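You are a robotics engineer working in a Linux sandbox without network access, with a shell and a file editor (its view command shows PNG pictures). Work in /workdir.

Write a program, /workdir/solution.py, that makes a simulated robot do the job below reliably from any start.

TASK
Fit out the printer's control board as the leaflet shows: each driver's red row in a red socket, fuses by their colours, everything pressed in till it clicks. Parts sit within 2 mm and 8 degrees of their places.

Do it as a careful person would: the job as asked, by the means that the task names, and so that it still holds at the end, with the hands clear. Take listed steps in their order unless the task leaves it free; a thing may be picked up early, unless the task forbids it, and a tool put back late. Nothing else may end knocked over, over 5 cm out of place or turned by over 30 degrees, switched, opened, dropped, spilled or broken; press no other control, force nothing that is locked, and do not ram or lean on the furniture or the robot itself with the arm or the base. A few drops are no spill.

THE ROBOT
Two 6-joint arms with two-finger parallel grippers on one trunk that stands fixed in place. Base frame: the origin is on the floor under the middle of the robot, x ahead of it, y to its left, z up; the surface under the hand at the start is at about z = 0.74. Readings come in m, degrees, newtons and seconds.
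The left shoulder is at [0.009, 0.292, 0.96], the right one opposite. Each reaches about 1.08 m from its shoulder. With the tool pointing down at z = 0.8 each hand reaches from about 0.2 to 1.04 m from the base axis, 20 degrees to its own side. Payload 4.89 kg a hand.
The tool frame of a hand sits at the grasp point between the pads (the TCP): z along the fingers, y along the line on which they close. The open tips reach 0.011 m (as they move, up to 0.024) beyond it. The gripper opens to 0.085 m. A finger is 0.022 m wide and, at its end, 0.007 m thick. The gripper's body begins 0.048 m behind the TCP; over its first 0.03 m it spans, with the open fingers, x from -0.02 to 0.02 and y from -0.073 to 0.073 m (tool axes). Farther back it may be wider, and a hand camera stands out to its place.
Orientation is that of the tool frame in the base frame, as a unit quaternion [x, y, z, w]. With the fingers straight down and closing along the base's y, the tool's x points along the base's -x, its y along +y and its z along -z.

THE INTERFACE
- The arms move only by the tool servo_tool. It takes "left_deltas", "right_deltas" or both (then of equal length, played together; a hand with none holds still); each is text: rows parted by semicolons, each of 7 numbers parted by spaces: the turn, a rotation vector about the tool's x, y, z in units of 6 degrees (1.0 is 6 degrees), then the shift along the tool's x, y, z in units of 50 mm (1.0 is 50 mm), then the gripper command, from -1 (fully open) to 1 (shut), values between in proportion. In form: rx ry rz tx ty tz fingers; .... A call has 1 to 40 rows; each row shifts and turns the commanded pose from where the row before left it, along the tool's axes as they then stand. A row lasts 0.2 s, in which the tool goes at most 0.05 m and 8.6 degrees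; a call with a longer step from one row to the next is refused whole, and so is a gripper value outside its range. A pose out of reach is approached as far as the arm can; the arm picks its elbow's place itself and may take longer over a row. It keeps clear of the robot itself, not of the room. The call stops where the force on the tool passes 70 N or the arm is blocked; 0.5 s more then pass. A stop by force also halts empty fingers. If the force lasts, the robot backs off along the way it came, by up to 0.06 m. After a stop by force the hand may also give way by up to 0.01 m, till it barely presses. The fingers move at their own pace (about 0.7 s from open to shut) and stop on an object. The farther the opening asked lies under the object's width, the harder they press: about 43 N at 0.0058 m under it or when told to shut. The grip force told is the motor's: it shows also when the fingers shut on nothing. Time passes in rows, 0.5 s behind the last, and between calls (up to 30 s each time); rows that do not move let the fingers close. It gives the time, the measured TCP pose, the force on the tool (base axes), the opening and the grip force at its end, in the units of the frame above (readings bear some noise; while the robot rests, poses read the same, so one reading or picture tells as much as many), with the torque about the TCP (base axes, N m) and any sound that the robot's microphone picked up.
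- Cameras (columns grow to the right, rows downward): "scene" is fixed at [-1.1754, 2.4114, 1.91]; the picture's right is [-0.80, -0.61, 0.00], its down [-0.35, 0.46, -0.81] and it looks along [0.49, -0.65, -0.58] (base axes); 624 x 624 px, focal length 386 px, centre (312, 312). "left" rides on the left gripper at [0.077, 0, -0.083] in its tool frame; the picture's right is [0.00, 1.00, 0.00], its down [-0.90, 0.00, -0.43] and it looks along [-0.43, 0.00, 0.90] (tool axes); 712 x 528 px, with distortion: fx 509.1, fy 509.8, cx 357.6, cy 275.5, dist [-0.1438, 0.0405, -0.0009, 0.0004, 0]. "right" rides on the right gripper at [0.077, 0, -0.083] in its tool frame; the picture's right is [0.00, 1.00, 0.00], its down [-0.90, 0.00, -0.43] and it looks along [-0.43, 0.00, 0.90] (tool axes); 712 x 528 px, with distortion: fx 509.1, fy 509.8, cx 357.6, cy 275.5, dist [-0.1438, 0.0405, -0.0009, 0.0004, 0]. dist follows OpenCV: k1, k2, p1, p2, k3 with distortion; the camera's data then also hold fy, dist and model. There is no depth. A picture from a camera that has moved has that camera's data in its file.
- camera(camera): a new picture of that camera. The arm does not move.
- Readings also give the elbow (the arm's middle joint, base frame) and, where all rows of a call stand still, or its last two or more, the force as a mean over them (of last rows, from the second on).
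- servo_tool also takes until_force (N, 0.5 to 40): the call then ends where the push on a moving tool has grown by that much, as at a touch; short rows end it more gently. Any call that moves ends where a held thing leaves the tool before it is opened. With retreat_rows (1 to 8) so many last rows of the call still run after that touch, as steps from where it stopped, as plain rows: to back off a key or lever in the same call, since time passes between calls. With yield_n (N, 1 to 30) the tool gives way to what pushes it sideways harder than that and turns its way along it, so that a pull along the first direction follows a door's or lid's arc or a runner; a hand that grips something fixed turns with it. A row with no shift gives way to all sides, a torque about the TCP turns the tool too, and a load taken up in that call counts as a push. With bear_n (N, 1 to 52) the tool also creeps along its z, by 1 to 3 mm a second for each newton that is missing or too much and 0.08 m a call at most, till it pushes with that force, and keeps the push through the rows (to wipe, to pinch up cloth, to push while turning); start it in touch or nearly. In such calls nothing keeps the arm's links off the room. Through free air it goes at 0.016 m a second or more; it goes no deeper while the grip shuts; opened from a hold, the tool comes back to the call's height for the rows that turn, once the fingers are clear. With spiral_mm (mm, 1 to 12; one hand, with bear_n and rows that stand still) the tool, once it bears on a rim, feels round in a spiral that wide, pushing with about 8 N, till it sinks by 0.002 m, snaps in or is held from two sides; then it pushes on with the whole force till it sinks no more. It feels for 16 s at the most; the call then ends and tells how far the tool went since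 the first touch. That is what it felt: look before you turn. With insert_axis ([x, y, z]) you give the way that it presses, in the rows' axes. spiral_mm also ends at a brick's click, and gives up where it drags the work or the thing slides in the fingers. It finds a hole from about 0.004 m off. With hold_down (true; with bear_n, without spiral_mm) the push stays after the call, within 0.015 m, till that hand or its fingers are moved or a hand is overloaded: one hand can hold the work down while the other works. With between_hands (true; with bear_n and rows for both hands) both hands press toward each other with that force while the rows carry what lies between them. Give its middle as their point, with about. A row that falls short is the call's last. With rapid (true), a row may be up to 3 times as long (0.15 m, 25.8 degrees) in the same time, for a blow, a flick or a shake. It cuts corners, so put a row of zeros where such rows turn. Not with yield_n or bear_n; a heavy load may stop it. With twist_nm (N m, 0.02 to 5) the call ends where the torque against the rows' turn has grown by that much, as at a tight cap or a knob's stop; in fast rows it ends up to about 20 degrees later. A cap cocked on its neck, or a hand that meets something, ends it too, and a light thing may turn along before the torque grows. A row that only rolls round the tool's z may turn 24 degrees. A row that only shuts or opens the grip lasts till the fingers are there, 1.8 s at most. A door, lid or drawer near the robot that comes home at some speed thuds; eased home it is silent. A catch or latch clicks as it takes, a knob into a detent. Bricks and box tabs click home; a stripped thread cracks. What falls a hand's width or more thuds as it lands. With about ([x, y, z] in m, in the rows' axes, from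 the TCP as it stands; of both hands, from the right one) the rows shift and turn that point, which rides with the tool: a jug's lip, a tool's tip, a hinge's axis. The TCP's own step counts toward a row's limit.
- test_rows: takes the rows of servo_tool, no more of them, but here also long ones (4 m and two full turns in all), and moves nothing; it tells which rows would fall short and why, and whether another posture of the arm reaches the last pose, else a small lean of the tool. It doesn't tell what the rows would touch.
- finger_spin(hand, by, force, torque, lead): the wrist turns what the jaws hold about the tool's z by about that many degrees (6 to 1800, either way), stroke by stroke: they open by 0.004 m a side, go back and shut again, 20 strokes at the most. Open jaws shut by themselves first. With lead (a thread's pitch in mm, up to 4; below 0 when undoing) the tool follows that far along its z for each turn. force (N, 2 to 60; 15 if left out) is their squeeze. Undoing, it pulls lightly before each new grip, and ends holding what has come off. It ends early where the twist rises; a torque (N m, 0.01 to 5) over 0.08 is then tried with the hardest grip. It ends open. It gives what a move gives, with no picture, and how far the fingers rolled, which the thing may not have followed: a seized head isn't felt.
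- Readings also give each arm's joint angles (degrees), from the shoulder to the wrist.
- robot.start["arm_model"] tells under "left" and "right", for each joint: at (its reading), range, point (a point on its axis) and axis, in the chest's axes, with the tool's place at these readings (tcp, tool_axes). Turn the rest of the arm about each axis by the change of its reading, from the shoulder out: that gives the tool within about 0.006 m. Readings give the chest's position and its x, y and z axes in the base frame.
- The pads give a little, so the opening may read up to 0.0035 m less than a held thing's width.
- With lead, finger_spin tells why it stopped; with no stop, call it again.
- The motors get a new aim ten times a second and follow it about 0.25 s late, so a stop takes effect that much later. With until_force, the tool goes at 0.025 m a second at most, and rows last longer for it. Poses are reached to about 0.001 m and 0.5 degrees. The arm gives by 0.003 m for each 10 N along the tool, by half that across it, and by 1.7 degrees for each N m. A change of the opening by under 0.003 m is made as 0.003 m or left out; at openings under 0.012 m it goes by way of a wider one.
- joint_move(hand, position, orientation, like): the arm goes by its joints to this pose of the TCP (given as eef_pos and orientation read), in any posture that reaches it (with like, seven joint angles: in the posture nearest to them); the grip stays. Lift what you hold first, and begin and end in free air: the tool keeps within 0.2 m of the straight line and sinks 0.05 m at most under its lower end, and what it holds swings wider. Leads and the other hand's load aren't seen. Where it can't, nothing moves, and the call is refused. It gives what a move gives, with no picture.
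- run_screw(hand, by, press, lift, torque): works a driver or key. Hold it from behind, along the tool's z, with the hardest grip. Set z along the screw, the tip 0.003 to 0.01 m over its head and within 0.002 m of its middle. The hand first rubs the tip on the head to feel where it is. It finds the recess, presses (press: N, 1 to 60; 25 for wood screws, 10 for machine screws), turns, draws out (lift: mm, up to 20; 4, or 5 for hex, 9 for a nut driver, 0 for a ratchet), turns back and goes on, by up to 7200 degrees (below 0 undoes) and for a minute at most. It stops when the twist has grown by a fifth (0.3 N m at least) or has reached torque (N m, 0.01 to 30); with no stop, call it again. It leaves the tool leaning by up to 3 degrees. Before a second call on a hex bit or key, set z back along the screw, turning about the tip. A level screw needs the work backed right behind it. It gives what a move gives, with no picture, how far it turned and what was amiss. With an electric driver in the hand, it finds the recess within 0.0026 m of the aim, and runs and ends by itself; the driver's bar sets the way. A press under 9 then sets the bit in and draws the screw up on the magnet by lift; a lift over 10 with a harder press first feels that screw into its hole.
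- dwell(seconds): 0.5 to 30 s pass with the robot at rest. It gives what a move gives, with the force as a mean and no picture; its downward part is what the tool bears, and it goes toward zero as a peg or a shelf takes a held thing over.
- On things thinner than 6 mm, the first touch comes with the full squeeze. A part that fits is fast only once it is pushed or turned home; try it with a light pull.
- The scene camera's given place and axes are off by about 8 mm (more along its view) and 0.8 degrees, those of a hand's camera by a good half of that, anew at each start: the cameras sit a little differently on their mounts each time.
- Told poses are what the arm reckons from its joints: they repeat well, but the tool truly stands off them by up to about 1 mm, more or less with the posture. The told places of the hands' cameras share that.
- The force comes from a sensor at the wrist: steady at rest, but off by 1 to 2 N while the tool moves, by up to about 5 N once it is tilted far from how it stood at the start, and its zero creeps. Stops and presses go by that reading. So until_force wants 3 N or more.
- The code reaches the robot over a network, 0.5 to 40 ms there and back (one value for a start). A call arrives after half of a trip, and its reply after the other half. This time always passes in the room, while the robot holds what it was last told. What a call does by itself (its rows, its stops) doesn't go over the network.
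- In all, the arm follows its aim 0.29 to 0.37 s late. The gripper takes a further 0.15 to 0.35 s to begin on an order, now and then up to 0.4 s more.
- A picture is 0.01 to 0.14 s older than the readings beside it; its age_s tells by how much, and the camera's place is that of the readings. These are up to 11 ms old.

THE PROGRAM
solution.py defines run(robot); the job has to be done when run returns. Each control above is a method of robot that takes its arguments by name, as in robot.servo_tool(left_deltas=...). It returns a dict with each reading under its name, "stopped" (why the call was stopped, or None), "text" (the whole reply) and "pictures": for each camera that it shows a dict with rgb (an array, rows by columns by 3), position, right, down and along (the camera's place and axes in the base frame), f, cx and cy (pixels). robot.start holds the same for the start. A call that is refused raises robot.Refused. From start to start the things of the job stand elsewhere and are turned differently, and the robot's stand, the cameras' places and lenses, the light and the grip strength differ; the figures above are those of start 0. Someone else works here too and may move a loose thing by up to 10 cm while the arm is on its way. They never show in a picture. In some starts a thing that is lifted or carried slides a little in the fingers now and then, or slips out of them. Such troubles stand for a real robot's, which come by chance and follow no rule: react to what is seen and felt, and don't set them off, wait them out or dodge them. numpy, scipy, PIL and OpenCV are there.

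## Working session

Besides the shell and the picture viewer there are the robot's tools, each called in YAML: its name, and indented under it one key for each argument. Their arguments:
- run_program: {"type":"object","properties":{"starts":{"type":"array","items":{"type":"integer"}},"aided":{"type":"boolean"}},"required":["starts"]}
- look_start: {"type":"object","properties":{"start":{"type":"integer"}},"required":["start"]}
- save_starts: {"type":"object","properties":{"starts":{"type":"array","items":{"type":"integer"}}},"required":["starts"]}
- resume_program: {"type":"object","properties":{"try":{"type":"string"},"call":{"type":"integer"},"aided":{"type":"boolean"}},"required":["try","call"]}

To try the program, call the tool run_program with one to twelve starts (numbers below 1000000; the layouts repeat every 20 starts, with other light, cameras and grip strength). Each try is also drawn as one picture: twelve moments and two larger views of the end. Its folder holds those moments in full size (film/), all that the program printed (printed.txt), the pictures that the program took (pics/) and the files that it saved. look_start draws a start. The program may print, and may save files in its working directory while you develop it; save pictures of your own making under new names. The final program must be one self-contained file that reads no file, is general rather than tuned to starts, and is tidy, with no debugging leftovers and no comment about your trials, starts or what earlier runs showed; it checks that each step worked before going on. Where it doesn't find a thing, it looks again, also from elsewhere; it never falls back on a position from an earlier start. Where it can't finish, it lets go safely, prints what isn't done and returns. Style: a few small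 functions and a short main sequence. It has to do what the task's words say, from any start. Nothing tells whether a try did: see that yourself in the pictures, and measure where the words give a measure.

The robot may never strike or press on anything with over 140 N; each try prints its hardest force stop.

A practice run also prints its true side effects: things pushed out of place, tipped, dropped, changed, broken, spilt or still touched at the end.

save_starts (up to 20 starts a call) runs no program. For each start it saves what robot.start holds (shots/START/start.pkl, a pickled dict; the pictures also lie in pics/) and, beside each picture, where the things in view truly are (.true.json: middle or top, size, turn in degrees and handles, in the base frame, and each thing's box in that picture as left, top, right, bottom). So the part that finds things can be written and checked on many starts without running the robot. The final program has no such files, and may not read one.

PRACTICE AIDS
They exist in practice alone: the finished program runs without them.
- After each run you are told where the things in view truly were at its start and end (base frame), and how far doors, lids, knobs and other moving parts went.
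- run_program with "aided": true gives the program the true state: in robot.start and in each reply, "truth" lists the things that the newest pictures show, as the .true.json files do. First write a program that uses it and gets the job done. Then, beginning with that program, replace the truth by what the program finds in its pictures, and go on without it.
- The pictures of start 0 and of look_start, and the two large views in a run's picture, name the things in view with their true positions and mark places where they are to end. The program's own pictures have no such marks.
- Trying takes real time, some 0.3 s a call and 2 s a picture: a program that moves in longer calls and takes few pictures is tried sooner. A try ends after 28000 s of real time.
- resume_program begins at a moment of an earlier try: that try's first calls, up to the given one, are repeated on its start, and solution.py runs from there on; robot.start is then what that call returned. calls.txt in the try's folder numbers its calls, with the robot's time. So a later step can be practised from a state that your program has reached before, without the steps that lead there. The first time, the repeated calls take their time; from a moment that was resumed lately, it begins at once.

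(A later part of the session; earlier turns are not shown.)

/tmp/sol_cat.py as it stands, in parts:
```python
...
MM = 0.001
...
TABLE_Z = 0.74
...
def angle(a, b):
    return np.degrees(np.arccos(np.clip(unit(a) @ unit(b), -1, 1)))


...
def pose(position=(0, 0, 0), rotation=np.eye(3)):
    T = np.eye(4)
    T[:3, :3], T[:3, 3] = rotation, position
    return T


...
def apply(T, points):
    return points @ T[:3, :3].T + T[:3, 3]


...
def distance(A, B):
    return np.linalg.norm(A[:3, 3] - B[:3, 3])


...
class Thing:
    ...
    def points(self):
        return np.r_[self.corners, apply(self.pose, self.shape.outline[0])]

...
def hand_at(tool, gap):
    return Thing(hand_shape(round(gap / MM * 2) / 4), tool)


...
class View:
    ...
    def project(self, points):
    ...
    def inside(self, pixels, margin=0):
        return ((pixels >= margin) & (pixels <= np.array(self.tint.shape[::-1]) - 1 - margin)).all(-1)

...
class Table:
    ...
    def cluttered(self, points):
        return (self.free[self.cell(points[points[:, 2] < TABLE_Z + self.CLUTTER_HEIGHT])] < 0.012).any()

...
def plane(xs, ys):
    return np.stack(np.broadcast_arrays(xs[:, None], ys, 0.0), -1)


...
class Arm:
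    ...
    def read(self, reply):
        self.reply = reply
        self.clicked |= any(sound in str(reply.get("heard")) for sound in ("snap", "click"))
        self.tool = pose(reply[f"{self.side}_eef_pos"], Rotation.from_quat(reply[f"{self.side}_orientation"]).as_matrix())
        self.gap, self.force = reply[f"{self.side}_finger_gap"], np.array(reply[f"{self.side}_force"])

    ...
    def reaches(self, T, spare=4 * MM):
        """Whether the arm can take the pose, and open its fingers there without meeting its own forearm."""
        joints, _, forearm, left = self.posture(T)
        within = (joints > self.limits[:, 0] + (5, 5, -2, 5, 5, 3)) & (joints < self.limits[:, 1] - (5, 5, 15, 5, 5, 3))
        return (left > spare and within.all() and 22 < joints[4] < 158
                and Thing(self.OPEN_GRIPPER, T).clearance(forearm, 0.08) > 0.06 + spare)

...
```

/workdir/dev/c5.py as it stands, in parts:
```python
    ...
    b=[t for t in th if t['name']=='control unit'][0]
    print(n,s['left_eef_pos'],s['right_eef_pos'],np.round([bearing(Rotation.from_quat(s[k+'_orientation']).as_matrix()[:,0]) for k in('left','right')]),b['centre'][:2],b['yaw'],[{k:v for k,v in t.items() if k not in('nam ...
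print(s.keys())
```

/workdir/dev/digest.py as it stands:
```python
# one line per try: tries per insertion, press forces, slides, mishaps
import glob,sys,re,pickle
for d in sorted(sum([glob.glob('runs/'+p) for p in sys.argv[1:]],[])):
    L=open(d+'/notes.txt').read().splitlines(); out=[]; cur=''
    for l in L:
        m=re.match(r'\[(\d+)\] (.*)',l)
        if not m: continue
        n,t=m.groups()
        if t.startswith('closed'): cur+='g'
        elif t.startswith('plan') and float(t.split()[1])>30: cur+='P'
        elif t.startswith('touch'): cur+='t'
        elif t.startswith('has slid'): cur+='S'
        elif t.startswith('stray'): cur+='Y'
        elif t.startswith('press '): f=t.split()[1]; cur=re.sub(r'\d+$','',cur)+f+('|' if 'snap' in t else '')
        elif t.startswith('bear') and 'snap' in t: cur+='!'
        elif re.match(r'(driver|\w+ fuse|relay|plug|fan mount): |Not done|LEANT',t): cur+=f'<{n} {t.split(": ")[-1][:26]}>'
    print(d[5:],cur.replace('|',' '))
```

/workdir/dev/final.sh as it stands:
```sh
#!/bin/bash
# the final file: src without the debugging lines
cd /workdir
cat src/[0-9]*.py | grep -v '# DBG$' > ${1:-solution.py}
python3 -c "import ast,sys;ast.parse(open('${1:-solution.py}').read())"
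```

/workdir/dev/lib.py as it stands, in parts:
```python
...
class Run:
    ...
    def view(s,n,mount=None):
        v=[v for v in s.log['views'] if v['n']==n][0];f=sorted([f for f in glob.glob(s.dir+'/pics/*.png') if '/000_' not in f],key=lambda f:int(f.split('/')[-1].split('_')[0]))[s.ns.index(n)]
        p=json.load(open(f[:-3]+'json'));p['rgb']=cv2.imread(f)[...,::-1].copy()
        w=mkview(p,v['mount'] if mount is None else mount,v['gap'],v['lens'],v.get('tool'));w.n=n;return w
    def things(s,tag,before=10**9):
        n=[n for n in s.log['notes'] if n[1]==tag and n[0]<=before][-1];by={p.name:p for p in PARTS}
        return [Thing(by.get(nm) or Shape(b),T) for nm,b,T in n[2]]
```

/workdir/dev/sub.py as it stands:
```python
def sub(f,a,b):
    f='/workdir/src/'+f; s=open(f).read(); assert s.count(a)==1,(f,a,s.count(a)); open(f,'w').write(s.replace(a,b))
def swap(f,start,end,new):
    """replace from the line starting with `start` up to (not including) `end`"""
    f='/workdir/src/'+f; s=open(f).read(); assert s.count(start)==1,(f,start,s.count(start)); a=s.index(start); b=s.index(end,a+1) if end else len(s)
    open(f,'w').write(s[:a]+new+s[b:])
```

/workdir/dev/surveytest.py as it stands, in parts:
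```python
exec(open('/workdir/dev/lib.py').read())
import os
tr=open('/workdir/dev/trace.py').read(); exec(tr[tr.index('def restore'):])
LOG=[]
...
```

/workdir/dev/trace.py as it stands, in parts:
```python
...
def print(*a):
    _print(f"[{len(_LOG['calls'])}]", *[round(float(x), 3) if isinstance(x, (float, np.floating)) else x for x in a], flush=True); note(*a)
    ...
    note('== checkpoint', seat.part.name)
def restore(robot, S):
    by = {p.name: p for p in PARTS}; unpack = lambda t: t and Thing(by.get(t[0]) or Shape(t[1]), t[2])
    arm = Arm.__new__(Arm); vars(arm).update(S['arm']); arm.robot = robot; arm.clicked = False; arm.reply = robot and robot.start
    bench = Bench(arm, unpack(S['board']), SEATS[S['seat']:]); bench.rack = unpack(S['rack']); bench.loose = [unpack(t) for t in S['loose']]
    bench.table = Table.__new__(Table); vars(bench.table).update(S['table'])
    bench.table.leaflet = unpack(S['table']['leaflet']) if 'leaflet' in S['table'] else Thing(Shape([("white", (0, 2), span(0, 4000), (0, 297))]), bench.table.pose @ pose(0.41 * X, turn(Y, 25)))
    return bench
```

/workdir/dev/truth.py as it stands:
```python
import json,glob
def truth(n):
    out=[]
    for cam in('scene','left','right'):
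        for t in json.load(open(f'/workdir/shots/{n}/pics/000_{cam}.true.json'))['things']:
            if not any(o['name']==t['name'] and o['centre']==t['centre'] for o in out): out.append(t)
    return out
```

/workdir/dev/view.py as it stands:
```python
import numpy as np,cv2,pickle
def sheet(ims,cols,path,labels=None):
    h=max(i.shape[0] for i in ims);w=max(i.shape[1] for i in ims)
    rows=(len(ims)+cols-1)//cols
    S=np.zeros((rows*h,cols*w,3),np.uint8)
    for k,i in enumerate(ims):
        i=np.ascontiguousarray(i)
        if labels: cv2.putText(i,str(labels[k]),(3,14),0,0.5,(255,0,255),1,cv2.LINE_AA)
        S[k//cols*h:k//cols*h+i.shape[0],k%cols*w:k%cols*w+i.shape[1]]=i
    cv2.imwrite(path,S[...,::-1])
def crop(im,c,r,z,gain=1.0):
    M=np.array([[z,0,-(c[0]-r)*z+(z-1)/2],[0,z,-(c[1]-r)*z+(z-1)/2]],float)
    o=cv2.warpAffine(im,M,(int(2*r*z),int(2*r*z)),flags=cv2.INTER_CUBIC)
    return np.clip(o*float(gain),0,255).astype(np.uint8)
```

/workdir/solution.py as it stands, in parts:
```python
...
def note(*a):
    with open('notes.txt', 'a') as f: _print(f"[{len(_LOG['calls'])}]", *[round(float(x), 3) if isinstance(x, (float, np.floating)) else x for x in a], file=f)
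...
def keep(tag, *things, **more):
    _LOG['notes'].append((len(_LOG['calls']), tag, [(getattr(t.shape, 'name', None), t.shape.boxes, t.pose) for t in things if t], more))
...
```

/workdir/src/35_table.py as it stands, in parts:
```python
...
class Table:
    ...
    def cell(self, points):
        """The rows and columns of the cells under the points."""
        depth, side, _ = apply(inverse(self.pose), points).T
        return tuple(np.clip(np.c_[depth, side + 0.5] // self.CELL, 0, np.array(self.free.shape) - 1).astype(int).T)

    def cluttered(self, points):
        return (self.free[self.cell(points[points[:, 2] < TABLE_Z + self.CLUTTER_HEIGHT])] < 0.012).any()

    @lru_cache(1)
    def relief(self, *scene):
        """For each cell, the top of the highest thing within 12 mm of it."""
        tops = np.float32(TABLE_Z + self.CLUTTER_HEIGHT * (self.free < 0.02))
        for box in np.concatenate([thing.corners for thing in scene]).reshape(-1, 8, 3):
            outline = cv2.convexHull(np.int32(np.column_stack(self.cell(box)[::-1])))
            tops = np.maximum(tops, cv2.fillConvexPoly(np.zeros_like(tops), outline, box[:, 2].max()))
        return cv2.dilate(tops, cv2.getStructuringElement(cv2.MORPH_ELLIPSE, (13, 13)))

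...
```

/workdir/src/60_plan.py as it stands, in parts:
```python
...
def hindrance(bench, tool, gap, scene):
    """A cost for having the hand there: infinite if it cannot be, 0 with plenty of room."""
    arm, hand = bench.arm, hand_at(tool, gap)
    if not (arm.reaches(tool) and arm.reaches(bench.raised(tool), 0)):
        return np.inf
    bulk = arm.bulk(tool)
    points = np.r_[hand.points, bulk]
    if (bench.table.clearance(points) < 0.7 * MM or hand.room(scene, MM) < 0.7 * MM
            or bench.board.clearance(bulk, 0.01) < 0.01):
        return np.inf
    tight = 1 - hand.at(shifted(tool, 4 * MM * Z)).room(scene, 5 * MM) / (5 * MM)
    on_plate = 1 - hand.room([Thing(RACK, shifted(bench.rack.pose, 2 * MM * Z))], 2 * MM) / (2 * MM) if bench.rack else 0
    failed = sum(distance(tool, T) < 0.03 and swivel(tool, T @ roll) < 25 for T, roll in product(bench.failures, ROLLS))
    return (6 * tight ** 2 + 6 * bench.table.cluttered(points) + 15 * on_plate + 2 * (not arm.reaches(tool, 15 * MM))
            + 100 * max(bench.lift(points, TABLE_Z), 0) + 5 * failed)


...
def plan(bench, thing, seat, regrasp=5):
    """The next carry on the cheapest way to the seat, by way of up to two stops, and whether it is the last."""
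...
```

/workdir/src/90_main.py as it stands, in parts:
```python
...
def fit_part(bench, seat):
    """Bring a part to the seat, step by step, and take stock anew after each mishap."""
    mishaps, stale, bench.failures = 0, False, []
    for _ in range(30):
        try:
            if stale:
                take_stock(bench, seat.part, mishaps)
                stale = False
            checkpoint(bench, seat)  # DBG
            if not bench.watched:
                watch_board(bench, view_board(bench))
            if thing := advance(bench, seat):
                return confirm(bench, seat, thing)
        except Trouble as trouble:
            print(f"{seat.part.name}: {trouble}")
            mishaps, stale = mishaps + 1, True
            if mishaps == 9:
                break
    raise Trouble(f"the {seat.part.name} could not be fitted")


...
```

run_program:
  starts: [105,101,103,94]
  aided: true

```text
start 105: the program ran to its end; ended at 2594 s after 1184 calls; force stops 0; side effects: none; picture: runs/046_start105/film.png
truly, at the start (base frame, m): control unit middle [0.684, 0.521, 0.786], turned 96.0 degrees; stepper driver middle [0.558, 0.428, 0.747], turned -113.0 degrees; stepper driver middle [0.42, 0.495, 0.747], turned 52.0 degrees; stepper driver middle [0.523, 0.598, 0.747], turned 34.0 degrees; stepper driver middle [0.457, 0.642, 0.747], turned -99.0 degrees; stepper driver middle [0.596, 0.67, 0.747], turned 88.0 degrees; red fuse middle [0.863, 0.464, 0.742], turned -43.0 degrees; blue fuse middle [0.74, 0.36, 0.745], turned -131.0 degrees; yellow fuse middle [0.842, 0.345, 0.742], turned -135.0 degrees; relay middle [0.924, 0.295, 0.748], turned -88.0 degrees; terminal plug middle [0.631, 0.363, 0.746], turned 172.0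 degrees; terminal plug middle [0.817, 0.278, 0.746], turned -116.0 degrees; fan mount middle [0.528, 0.363, 0.747], turned 145.0 degrees; red tape gun middle [0.394, 0.76, 0.769], turned 55.0 degrees
truly, at the end (base frame, m): control unit middle [0.684, 0.521, 0.786], turned 96.0 degrees; red fuse middle [0.717, 0.45, 0.805], turned -84.0 degrees; blue fuse middle [0.714, 0.476, 0.805], turned 96.0 degrees; yellow fuse middle [0.711, 0.502, 0.805], turned 96.0 degrees; relay middle [0.71, 0.536, 0.81], turned -84.0 degrees; terminal plug middle [0.711, 0.566, 0.805], turned 96.0 degrees; terminal plug middle [0.708, 0.596, 0.805], turned 96.0 degrees; fan mount middle [0.664, 0.519, 0.833], turned 96.0 degrees; fuse rack middle [0.756, 0.378, 0.745], turned -45.0 degrees; control board leaflet middle [0.775, 0.789, 0.873], turned -45.0 degrees; motor shaft middle [0.432, -0.805, 0.809], turned to -0.0 degrees (shut 0.0, open 360.0); double gear middle [0.566, -0.651, 0.751], turned -135.0 degrees; double gear middle [0.502, -0.714, 0.751], turned -135.0 degrees; gearbox frame middle [0.392, -0.845, 0.8], turned -135.0 degrees; output gear middle [0.566, -0.778, 0.76], turned -135.0 degrees
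truly, parts that move: motor shaft turns from 0 (shut) to 360 (open) degrees: -0 at the start, -0 to -0 on the way, -0 at the end; shipping carton back bottom flap turns from 90 (shut) to 0 (open) degrees: 0 at the start, 0 to 0 on the way, 0 at the end; shipping carton back wall turns from 90 (shut) to 0 (open) degrees: 178 at the start, 178 to 178 on the way, 178 at the end; shipping carton right wall turns from 90 (shut) to 0 (open) degrees: 2 at the start, 2 to 2 on the way, 2 at the end; shipping carton back top flap turns from 90 (shut) to 0 (open) degrees: 0 at the start, 0 to 0 on the way, 0 at the end; shipping carton right top flap turns from 90 (shut) to 0 (open) degrees: -0 at the start, -0 to -0 on the way, -0 at the end; shipping carton right bottom flap turns from 90 (shut) to 0 (open) degrees: -0 at the start, -0 to -0 on the way, -0 at the end; shipping carton left top flap turns from 90 (shut) to 0 (open) degrees: 0 at the start, 0 to 0 on the way, 0 at the end
[223] driver: it is not in the fingers
[308] driver: it is not in the fingers
[856] relay: it is not to be seen
[1184] All parts have clicked into their seats.
[1184] cpu 313.617

start 101: the program ran to its end; ended at 2173 s after 977 calls; force stops 0; side effects: none; picture: runs/046_start101/film.png
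truly, at the start (base frame, m): control unit middle [0.904, -0.174, 0.786], turned 96.0 degrees; stepper driver middle [0.907, -0.023, 0.747], turned 87.0 degrees; stepper driver middle [0.72, 0.062, 0.751], turned 81.0 degrees; stepper driver middle [0.852, 0.003, 0.751], turned -93.0 degrees; stepper driver middle [0.946, 0.026, 0.747], turned 141.0 degrees; stepper driver middle [0.971, -0.04, 0.747], turned -21.0 degrees; red fuse middle [0.927, -0.402, 0.742], turned 27.0 degrees; blue fuse middle [0.706, -0.165, 0.742], turned -59.0 degrees; yellow fuse middle [0.818, -0.417, 0.742], turned -128.0 degrees; relay middle [0.687, -0.334, 0.748], turned 160.0 degrees; terminal plug middle [0.722, -0.236, 0.746], turned -165.0 degrees; terminal plug middle [0.757, -0.373, 0.746], turned 158.0 degrees; fan mount middle [0.765, -0.115, 0.747], turned -86.0 degrees
truly, at the end (base frame, m): control unit middle [0.904, -0.174, 0.786], turned 97.0 degrees; stepper driver middle [0.884, -0.176, 0.807], turned 97.0 degrees; stepper driver middle [0.89, -0.232, 0.807], turned 97.0 degrees; stepper driver middle [0.887, -0.204, 0.807], turned 96.0 degrees; stepper driver middle [0.881, -0.149, 0.807], turned 97.0 degrees; stepper driver middle [0.877, -0.121, 0.807], turned 97.0 degrees; red fuse middle [0.937, -0.245, 0.805], turned -83.0 degrees; blue fuse middle [0.934, -0.219, 0.805], turned -83.0 degrees; yellow fuse middle [0.931, -0.193, 0.805], turned -83.0 degrees; relay middle [0.929, -0.159, 0.81], turned 97.0 degrees; terminal plug middle [0.931, -0.128, 0.805], turned 96.0 degrees; terminal plug middle [0.928, -0.099, 0.805], turned 97.0 degrees; fan mount middle [0.884, -0.176, 0.833], turned 97.0 degrees; fuse rack middle [0.852, -0.32, 0.745], turned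 -90.0 degrees; control board leaflet middle [1.148, -0.221, 0.873], turned -79.0 degrees
truly, parts that move: shipping carton back bottom flap turns from 90 (shut) to 0 (open) degrees: 0 at the start, 0 to 0 on the way, 0 at the end; shipping carton back wall turns from 90 (shut) to 0 (open) degrees: 178 at the start, 178 to 178 on the way, 178 at the end; shipping carton right bottom flap turns from 90 (shut) to 0 (open) degrees: -0 at the start, -0 to -0 on the way, -0 at the end; shipping carton right wall turns from 90 (shut) to 0 (open) degrees: 2 at the start, 2 to 2 on the way, 2 at the end; shipping carton back top flap turns from 90 (shut) to 0 (open) degrees: 0 at the start, 0 to 0 on the way, 0 at the end; shipping carton right top flap turns from 90 (shut) to 0 (open) degrees: -0 at the start, -0 to -0 on the way, -0 at the end
[977] All parts have clicked into their seats.
[977] cpu 222.618

start 103: the program ran to its end; ended at 2413 s after 1077 calls; force stops 0; side effects: none; picture: runs/046_start103/film.png
truly, at the start (base frame, m): control unit middle [0.836, -0.156, 0.786], turned -81.0 degrees; stepper driver middle [0.736, 0.0, 0.747], turned 63.0 degrees; stepper driver middle [0.657, 0.013, 0.747], turned -158.0 degrees; stepper driver middle [0.926, 0.012, 0.747], turned 93.0 degrees; stepper driver middle [0.729, 0.047, 0.747], turned -67.0 degrees; stepper driver middle [0.793, -0.002, 0.751], turned 83.0 degrees; red fuse middle [0.903, -0.345, 0.742], turned 77.0 degrees; blue fuse middle [0.725, -0.384, 0.742], turned -133.0 degrees; yellow fuse middle [0.894, -0.43, 0.742], turned 131.0 degrees; relay middle [0.686, -0.475, 0.748], turned -178.0 degrees; terminal plug middle [0.77, -0.491, 0.746], turned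 -164.0 degrees; terminal plug middle [0.937, -0.264, 0.746], turned 0.0 degrees; fan mount middle [0.655, -0.134, 0.747], turned -101.0 degrees; red tape gun middle [0.816, 0.209, 0.769], turned 10.0 degrees; shipping carton right bottom flap middle [0.7, 0.415, 0.744], turned to -0.0 degrees (shut 90.0, open 0.0)
truly, at the end (base frame, m): control unit middle [0.836, -0.156, 0.786], turned -81.0 degrees; stepper driver middle [0.856, -0.153, 0.807], turned -81.0 degrees; stepper driver middle [0.848, -0.098, 0.807], turned -81.0 degrees; stepper driver middle [0.864, -0.208, 0.807], turned -81.0 degrees; stepper driver middle [0.852, -0.125, 0.807], turned -81.0 degrees; stepper driver middle [0.86, -0.181, 0.807], turned -81.0 degrees; red fuse middle [0.801, -0.086, 0.805], turned 99.0 degrees; blue fuse middle [0.804, -0.112, 0.805], turned -81.0 degrees; yellow fuse middle [0.808, -0.138, 0.805], turned -81.0 degrees; relay middle [0.811, -0.172, 0.81], turned -82.0 degrees; terminal plug middle [0.81, -0.202, 0.805], turned -81.0 degrees; terminal plug middle [0.815, -0.232, 0.805], turned -81.0 degrees; fan mount middle [0.856, -0.153, 0.833], turned -81.0 degrees; fuse rack middle [0.802, -0.32, 0.745], turned -90.0 degrees; control board leaflet middle [1.112, -0.096, 0.873], turned -93.0 degrees; red tape gun middle [0.816, 0.209, 0.769], turned 10.0 degrees
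truly, parts that move: shipping carton right bottom flap turns from 90 (shut) to 0 (open) degrees: -0 at the start, -0 to -0 on the way, -0 at the end; shipping carton left bottom flap turns from 90 (shut) to 0 (open) degrees: 0 at the start, 0 to 0 on the way, 0 at the end; shipping carton front bottom flap turns from 90 (shut) to 0 (open) degrees: 0 at the start, 0 to 0 on the way, 0 at the end; shipping carton back bottom flap turns from 90 (shut) to 0 (open) degrees: 0 at the start, 0 to 0 on the way, 0 at the end; shipping carton back wall turns from 90 (shut) to 0 (open) degrees: 178 at the start, 178 to 178 on the way, 178 at the end; shipping carton right wall turns from 90 (shut) to 0 (open) degrees: 2 at the start, 2 to 2 on the way, 2 at the end; shipping carton back top flap turns from 90 (shut) to 0 (open) degrees: 0 at the start, 0 to 0 on the way, 0 at the end; shipping carton right top flap turns from 90 (shut) to 0 (open) degrees: -0 at the start, -0 to -0 on the way, -0 at the end
[464] red fuse: it is not in the fingers
[983] fan mount: it is not in the fingers
[1077] All parts have clicked into their seats.
[1077] cpu 255.623

start 94: the program ran to its end; ended at 3307 s after 1493 calls; force stops 0; side effects: none; picture: runs/046_start94/film.png
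truly, at the start (base frame, m): control unit middle [0.717, 0.554, 0.786], turned -42.0 degrees; stepper driver middle [0.544, 0.59, 0.747], turned 27.0 degrees; stepper driver middle [0.488, 0.564, 0.747], turned -114.0 degrees; stepper driver middle [0.522, 0.637, 0.751], turned -71.0 degrees; stepper driver middle [0.6, 0.707, 0.747], turned -23.0 degrees; stepper driver middle [0.733, 0.68, 0.747], turned 49.0 degrees; red fuse middle [0.865, 0.407, 0.742], turned 80.0 degrees; yellow fuse middle [0.753, 0.313, 0.742], turned 123.0 degrees; relay middle [0.542, 0.396, 0.748], turned 158.0 degrees; terminal plug middle [0.91, 0.352, 0.746], turned -129.0 degrees; terminal plug middle [0.927, 0.306, 0.746], turned 1.0 degrees; fan mount middle [0.638, 0.445, 0.747], turned -62.0 degrees; red tape gun middle [0.429, 0.795, 0.769], turned 55.0 degrees
truly, at the end (base frame, m): control unit middle [0.717, 0.554, 0.786], turned -42.0 degrees; red fuse middle [0.645, 0.585, 0.805], turned 138.0 degrees; blue fuse middle [0.665, 0.568, 0.805], turned -42.0 degrees; yellow fuse middle [0.684, 0.551, 0.805], turned -42.0 degrees; relay middle [0.708, 0.527, 0.81], turned 139.0 degrees; terminal plug middle [0.75, 0.482, 0.805], turned -42.0 degrees; terminal plug middle [0.727, 0.502, 0.805], turned -41.0 degrees; fan mount middle [0.73, 0.569, 0.833], turned -42.0 degrees; fuse rack middle [0.793, 0.411, 0.745], turned -45.0 degrees; motor shaft middle [0.467, -0.77, 0.809], turned to -0.0 degrees (shut 0.0, open 360.0); red tape gun middle [0.428, 0.797, 0.769], turned 51.0 degrees; control board leaflet middle [0.97, 0.667, 0.873], turned -39.0 degrees; double gear middle [0.537, -0.679, 0.751], turned -135.0 degrees; gearbox frame middle [0.428, -0.81, 0.8],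 turned -135.0 degrees; double gear middle [0.601, -0.615, 0.751], turned -135.0 degrees; output gear middle [0.601, -0.743, 0.76], turned -135.0 degrees
truly, parts that move: motor shaft turns from 0 (shut) to 360 (open) degrees: -0 at the start, -0 to -0 on the way, -0 at the end; shipping carton back bottom flap turns from 90 (shut) to 0 (open) degrees: 0 at the start, 0 to 0 on the way, 0 at the end; shipping carton back wall turns from 90 (shut) to 0 (open) degrees: 178 at the start, 178 to 178 on the way, 178 at the end; shipping carton right bottom flap turns from 90 (shut) to 0 (open) degrees: -0 at the start, -0 to -0 on the way, -0 at the end; shipping carton right wall turns from 90 (shut) to 0 (open) degrees: 2 at the start, 2 to 2 on the way, 2 at the end; shipping carton back top flap turns from 90 (shut) to 0 (open) degrees: 0 at the start, 0 to 0 on the way, 0 at the end; shipping carton right top flap turns from 90 (shut) to 0 (open) degrees: -0 at the start, -0 to -0 on the way, -0 at the end; shipping carton left wall turns from 90 (shut) to 0 (open) degrees: 2 at the start, 2 to 2 on the way, 2 at the end
[95] driver: it is not in the fingers
[147] driver: the fingers met something above it
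[277] driver: the fingers met something above it
[378] driver: the fingers met something above it
[435] driver: it is not in the fingers
[561] driver: the fingers met something above it
[710] driver: the fingers met something above it
[938] blue fuse: it is not in the fingers
[1022] blue fuse: it is not in the fingers
[1493] All parts have clicked into their seats.
[1493] cpu 530.604
```

```bash
cd /workdir; python3 dev/digest.py '046*'; awk -F'[][]' '$2>=120 && $2<=150' runs/046_start94/notes.txt | grep -v "part \|hint " | cut -c1-210; for n in 277 378 561 710; do awk -F'[][]' -v n=$n '$2>=n-12 && $2<=n' runs/046_start94/notes.txt | grep "inspect\|plan\|lower" | cut -c1-210; done
```

```text
046_start101 gt32 gt24 gggt24 Pgggt16 Pgggt32 ggt24 ggt32 ggt24 ggt40 ggt24 ggt32 gt32 
046_start103 ggt16 ggt24 ggt24 gt24 gggt32 g<464 it is not in the fingers>ggt24 ggt24 ggt24 ggt32 ggt16 ggt24 g<983 it is not in the fingers>gt16 
046_start105 ggt24 ggt16 g<223 it is not in the fingers>gg<308 it is not in the fingers>gggt24 ggt16 ggt16 ggt24 ggt16 ggt32 <856 it is not to be seen>ggt24 ggt24 ggt24 gt40 
046_start94 gg<95 it is not in the fingers><147 the fingers met something >ggt32 <277 the fingers met something >gt32 <378 the fingers met something >g<435 it is not in the fingers>ggt24 <561 the fingers met something >gggt24 <710 the fingers met something >gggt24 ggt16 g<938 it is not in the fingers>gg<1022 it is not in the fingers>Yggt24 ggt24 ggt32 ggt16 ggt24 gt24 
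[123] leaflet 19.412 [908.69 592.59] 51.258
[123] rack thing [793.57 411.2  745.  ] tilt 0.0 xz 0.00 yz 0.00 yaw 134.4 low -1.0 [0.46 0.1  0.11 0.13 0.13]
[132] refit [ 0.01 -0.09  0.31] 0.616
[132] aligned 0.626
[132] == checkpoint driver
[144] raw 1.035 driver [417.55 684.32 749.77] tilt 102.1 xz -0.98 yz -0.00 yaw 114.6 low 2.4
[144] inspect 1.035 driver [417.55 684.32 747.34] tilt 102.1 xz -0.98 yz -0.00 yaw 114.6 low 0.0 [ 2.1  -0.94 -0.14]
[144] plan 17.258 20.3 24.067 78.0 driver [688.89 312.03 751.5 ] tilt 0.0 xz 0.00 yz 0.00 yaw 25.3 low 0.0
[147] lower [0.52 0.23 9.56] [-0.8  2.1  1.3] stopped in row 23 (left hand): the force on the tool changed by as much as was a
[147] driver: the fingers met something above it
[274] inspect 1.051 driver [416.74 684.83 747.34] tilt 102.1 xz -0.98 yz 0.00 yaw 114.6 low 0.0 [ 0.02 -0.16  0.15]
[274] plan 17.257 20.3 24.071 78.0 driver [685.08 315.32 751.5 ] tilt 0.0 xz 0.00 yz 0.00 yaw 25.2 low 0.0
[277] lower [0.79 0.8  9.17] [-0.5  0.9  0.4] stopped in row 22 (left hand): the force on the tool changed by as much as was a
[375] inspect 1.043 driver [416.51 684.95 747.33] tilt 102.1 xz -0.98 yz -0.00 yaw 114.6 low 0.0 [ 0.3  -0.32  0.01]
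[375] plan 17.252 20.3 24.075 78.0 driver [684.79 316.11 751.5 ] tilt 0.0 xz 0.00 yz 0.00 yaw 25.3 low 0.0
[378] lower [ 0.14 -0.11  9.28] [-0.1  1.2 -1.5] stopped in row 23 (left hand): the force on the tool changed by as much as was a
[558] inspect 1.056 driver [416.98 684.58 747.33] tilt 102.1 xz -0.98 yz -0.00 yaw 114.6 low 0.0 [ 0.7  -0.38  0.16]
[558] plan 17.259 20.3 24.136 78.0 driver [685.38 325.3  751.5 ] tilt 0.0 xz 0.00 yz 0.00 yaw 24.8 low 0.0
[561] lower [0.49 0.15 9.27] [-0.1  1.3 -0.7] stopped in row 23 (left hand): the force on the tool changed by as much as was a
[707] inspect 1.037 driver [415.74 685.18 747.33] tilt 102.1 xz -0.98 yz -0.00 yaw 114.6 low 0.0 [-0.65 -0.25 -0.  ]
[707] plan 17.253 20.3 24.077 78.0 driver [685.01 315.99 751.5 ] tilt 0.0 xz 0.00 yz 0.00 yaw 25.2 low 0.0
[710] lower [-0.29  0.16  9.38] [-0.8  2.7 -1.6] stopped in row 23 (left hand): the force on the tool changed by as much as was a
```

```bash
cd /workdir; awk -F'[][]' '$2>=60 && $2<=96' runs/046_start94/notes.txt | grep "inspect\|plan\|closed\|driver:" | cut -c1-170;  awk -F'[][]' '$2>=750 && $2<=800' runs/046_start94/notes.txt | grep "inspect\|plan\|closed\|driver:" | cut -c1-170; python3 - <<'P'
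exec(open('/workdir/dev/lib.py').read())
tr=open('/workdir/dev/trace.py').read(); exec(tr[tr.index('def restore'):])
R=Run('046_start94');ns=[n for n in R.ns if 132<n<=144];print(ns)
b=restore(None,R.log['states'][132])
r=R.calls[146][2];tool=pose(r['left_eef_pos'],Rotation.from_quat(r['left_orientation']).as_matrix());print(tool[:3,3],r['left_finger_gap'],r['stopped'])
h=hand_at(tool,r['left_finger_gap']);print(b.table.cluttered(h.points))
ims=[]
for n in (ns[0],ns[2]):
    v=R.view(n);im=np.ascontiguousarray(v.raw)
    cells=apply(b.table.pose,plane(np.arange(0,b.table.DEPTH,b.table.CELL),np.arange(-.5,.5,b.table.CELL)))
    for u in v.project(cells[b.table.free<1e-4][::3]):
        if v.inside(u): im[int(u[1]),int(u[0])]=(0,255,0)
    P=h.points;P=P[P[:,2]<TABLE_Z+.075]
    for u in v.project(P):
        if v.inside(u): im[int(u[1]),int(u[0])]=(0,255,255)
    ims.append(im)
sheet(ims,2,'v/94a.png')
P
```

```text
[62] inspect 1.139 driver [488.73 563.84 747.33] tilt 102.0 xz 0.98 yz -0.00 yaw -114.5 low 0.0 [0.84 0.3  0.09]
[62] plan 11.244 20.3 24.003 78.0 driver [688.71 312.3  751.5 ] tilt 0.0 xz 0.00 yz 0.00 yaw -154.7 low 0.0
[66] closed 20.4 20.3 [-0.6  0.4 -0.5] [-1.    0.19 -1.52] 56.3
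[87] inspect 1.088 driver [690.05 313.37 751.54] tilt 0.2 xz -0.00 yz -0.00 yaw -154.4 low 0.0 [1.34 1.07 0.04]
[87] plan 0.281 14.0 0.211 0.007 driver [687.8  606.92 807.8 ] tilt 0.0 xz -0.00 yz -0.00 yaw -41.5 low 56.3
[92] closed 13.9 14.0 [-0.4  1.1 -0.5] [ 0.68  0.21 -0.16] 55.3
[95] driver: it is not in the fingers
[759] inspect 1.05 driver [416.74 684.62 747.33] tilt 102.1 xz -0.98 yz -0.00 yaw 114.6 low 0.0 [ 0.07 -0.62 -0.04]
[759] plan 17.663 20.3 14.867 15.0 driver [685.   316.18 747.33] tilt 102.0 xz -0.98 yz 0.00 yaw -154.7 low 0.0
[763] closed 20.4 20.3 [ 0.   1.4 -0.6] [-0.13 -0.57 -0.87] 55.5
[784] inspect 1.245 driver [683.45 315.65 747.35] tilt 101.8 xz -0.98 yz 0.00 yaw -154.2 low 0.0 [-1.55 -0.53  0.02]
[784] plan 11.137 20.3 77.833 24.0 driver [685.   316.18 751.5 ] tilt 0.0 xz 0.00 yz 0.00 yaw 25.3 low 0.0
[789] closed 20.4 20.3 [-2.4  5.3 -1.3] [-2.   -0.86 -0.57] 55.0
[135, 138, 141, 144]
[0.41 0.69 0.78] 0.0276 stopped in row 23 (left hand): the force on the tool changed by as much as was asked; the commanded pose now lies on the row's line, as far along as the tool got
True
```

View /workdir/v/94a.png

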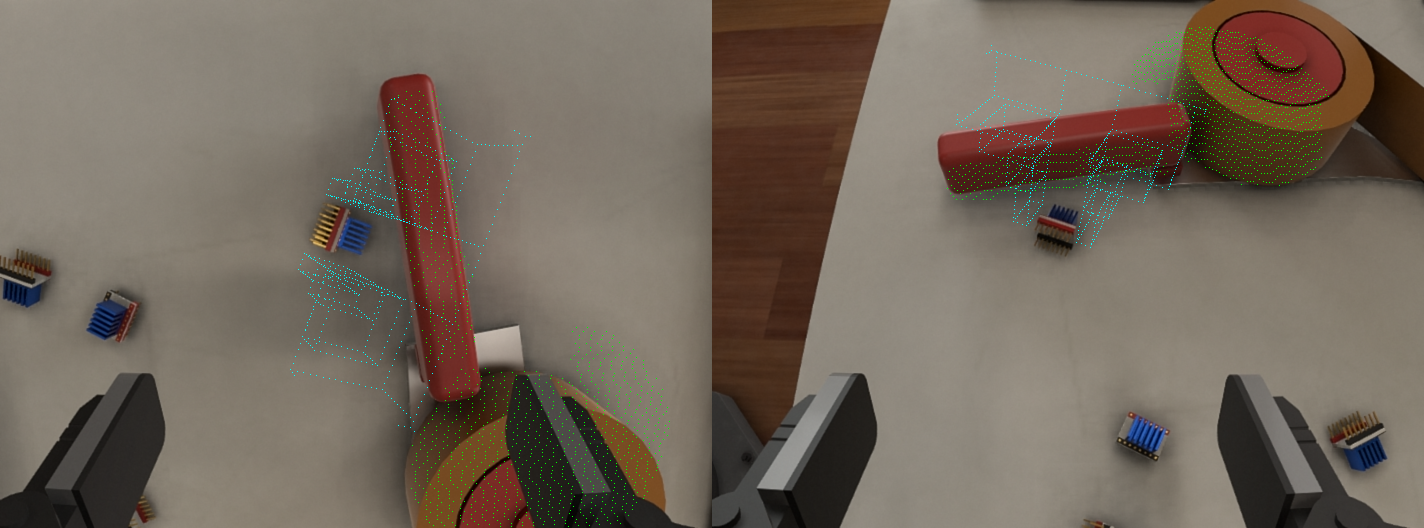

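```bash
cd /workdir; python3 - <<'P'
exec(open('dev/sub.py').read())
swap('35_table.py','    def cluttered(self, points):','    @lru_cache(1)','''    def intrusion(self, points, margin):
        """How far the points dip below the top of any clutter within that margin of them."""
        return (TABLE_Z + self.CLUTTER_HEIGHT - points[self.free[self.cell(points)] < margin, 2]).max(initial=0)

''')
sub('60_plan.py','''    return (6 * tight ** 2 + 6 * bench.table.cluttered(points) + 15 * on_plate + 2 * (not arm.reaches(tool, 15 * MM))
''','''    cluttered = 6 * (bench.table.intrusion(points, 0.012) > 0) + 150 * bench.table.intrusion(points, MM)
    return (6 * tight ** 2 + cluttered + 15 * on_plate + 2 * (not arm.reaches(tool, 15 * MM))
''')
sub('90_main.py','''    mishaps, stale, bench.failures = 0, False, []
''','''    bench.failures = [T for T in bench.failures if any(distance(T, thing.pose) < 0.03 for thing in bench.loose)]
    mishaps, stale = 0, False
''')
P
grep -n "cluttered" src/*.py dev/*.py | cut -c1-120; python3 - <<'P'
exec(open('/workdir/dev/lib.py').read())
tr=open('/workdir/dev/trace.py').read(); exec(tr[tr.index('def restore'):])
R=Run('046_start94')
b=restore(None,R.log['states'][132]);th=R.things('inspect',144)[0]
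b.loose=[t for t in b.loose if np.linalg.norm(t.middle-th.middle)>.013]+[th]
c,last=plan(b,th,b.seats[0]);tool=th.pose@c.grip
print(c.cost,c.width,angle(tool[:3,2],-Z),angle((c.goal.pose@c.grip)[:3,2],-Z),b.table.intrusion(hand_at(tool,c.opening).points,MM))
P
```

```text
src/60_plan.py:92:    cluttered = 6 * (bench.table.intrusion(points, 0.012) > 0) + 150 * bench.table.intrusion(points, M
src/60_plan.py:93:    return (6 * tight ** 2 + cluttered + 15 * on_plate + 2 * (not arm.reaches(tool, 15 * MM))
dev/movetest.py:15:            if th.room(b.scene(),0.02)>0.01 and loc[:,0].min()>0.02 and loc[:,1].min()>b.table.ends[0
19.587026860924198 0.020300000000000002 38.932692967521554 38.99999999999999 0.0
```

```bash
cd /workdir; sed -i 's/b.table.cluttered(\([^)]*\))/b.table.intrusion(\1, 0.012)/' dev/movetest.py; cp -r src bak/src_048; dev/final.sh; cp solution.py bak/final_048.py; grep -c "note(\|keep(\|DBG\|truth" solution.py; awk '{ if (length>m) m=length } END {print m, NR}' solution.py; python3 -c "import solution"; rm -rf __pycache__
```

```text
0
123 1706
```

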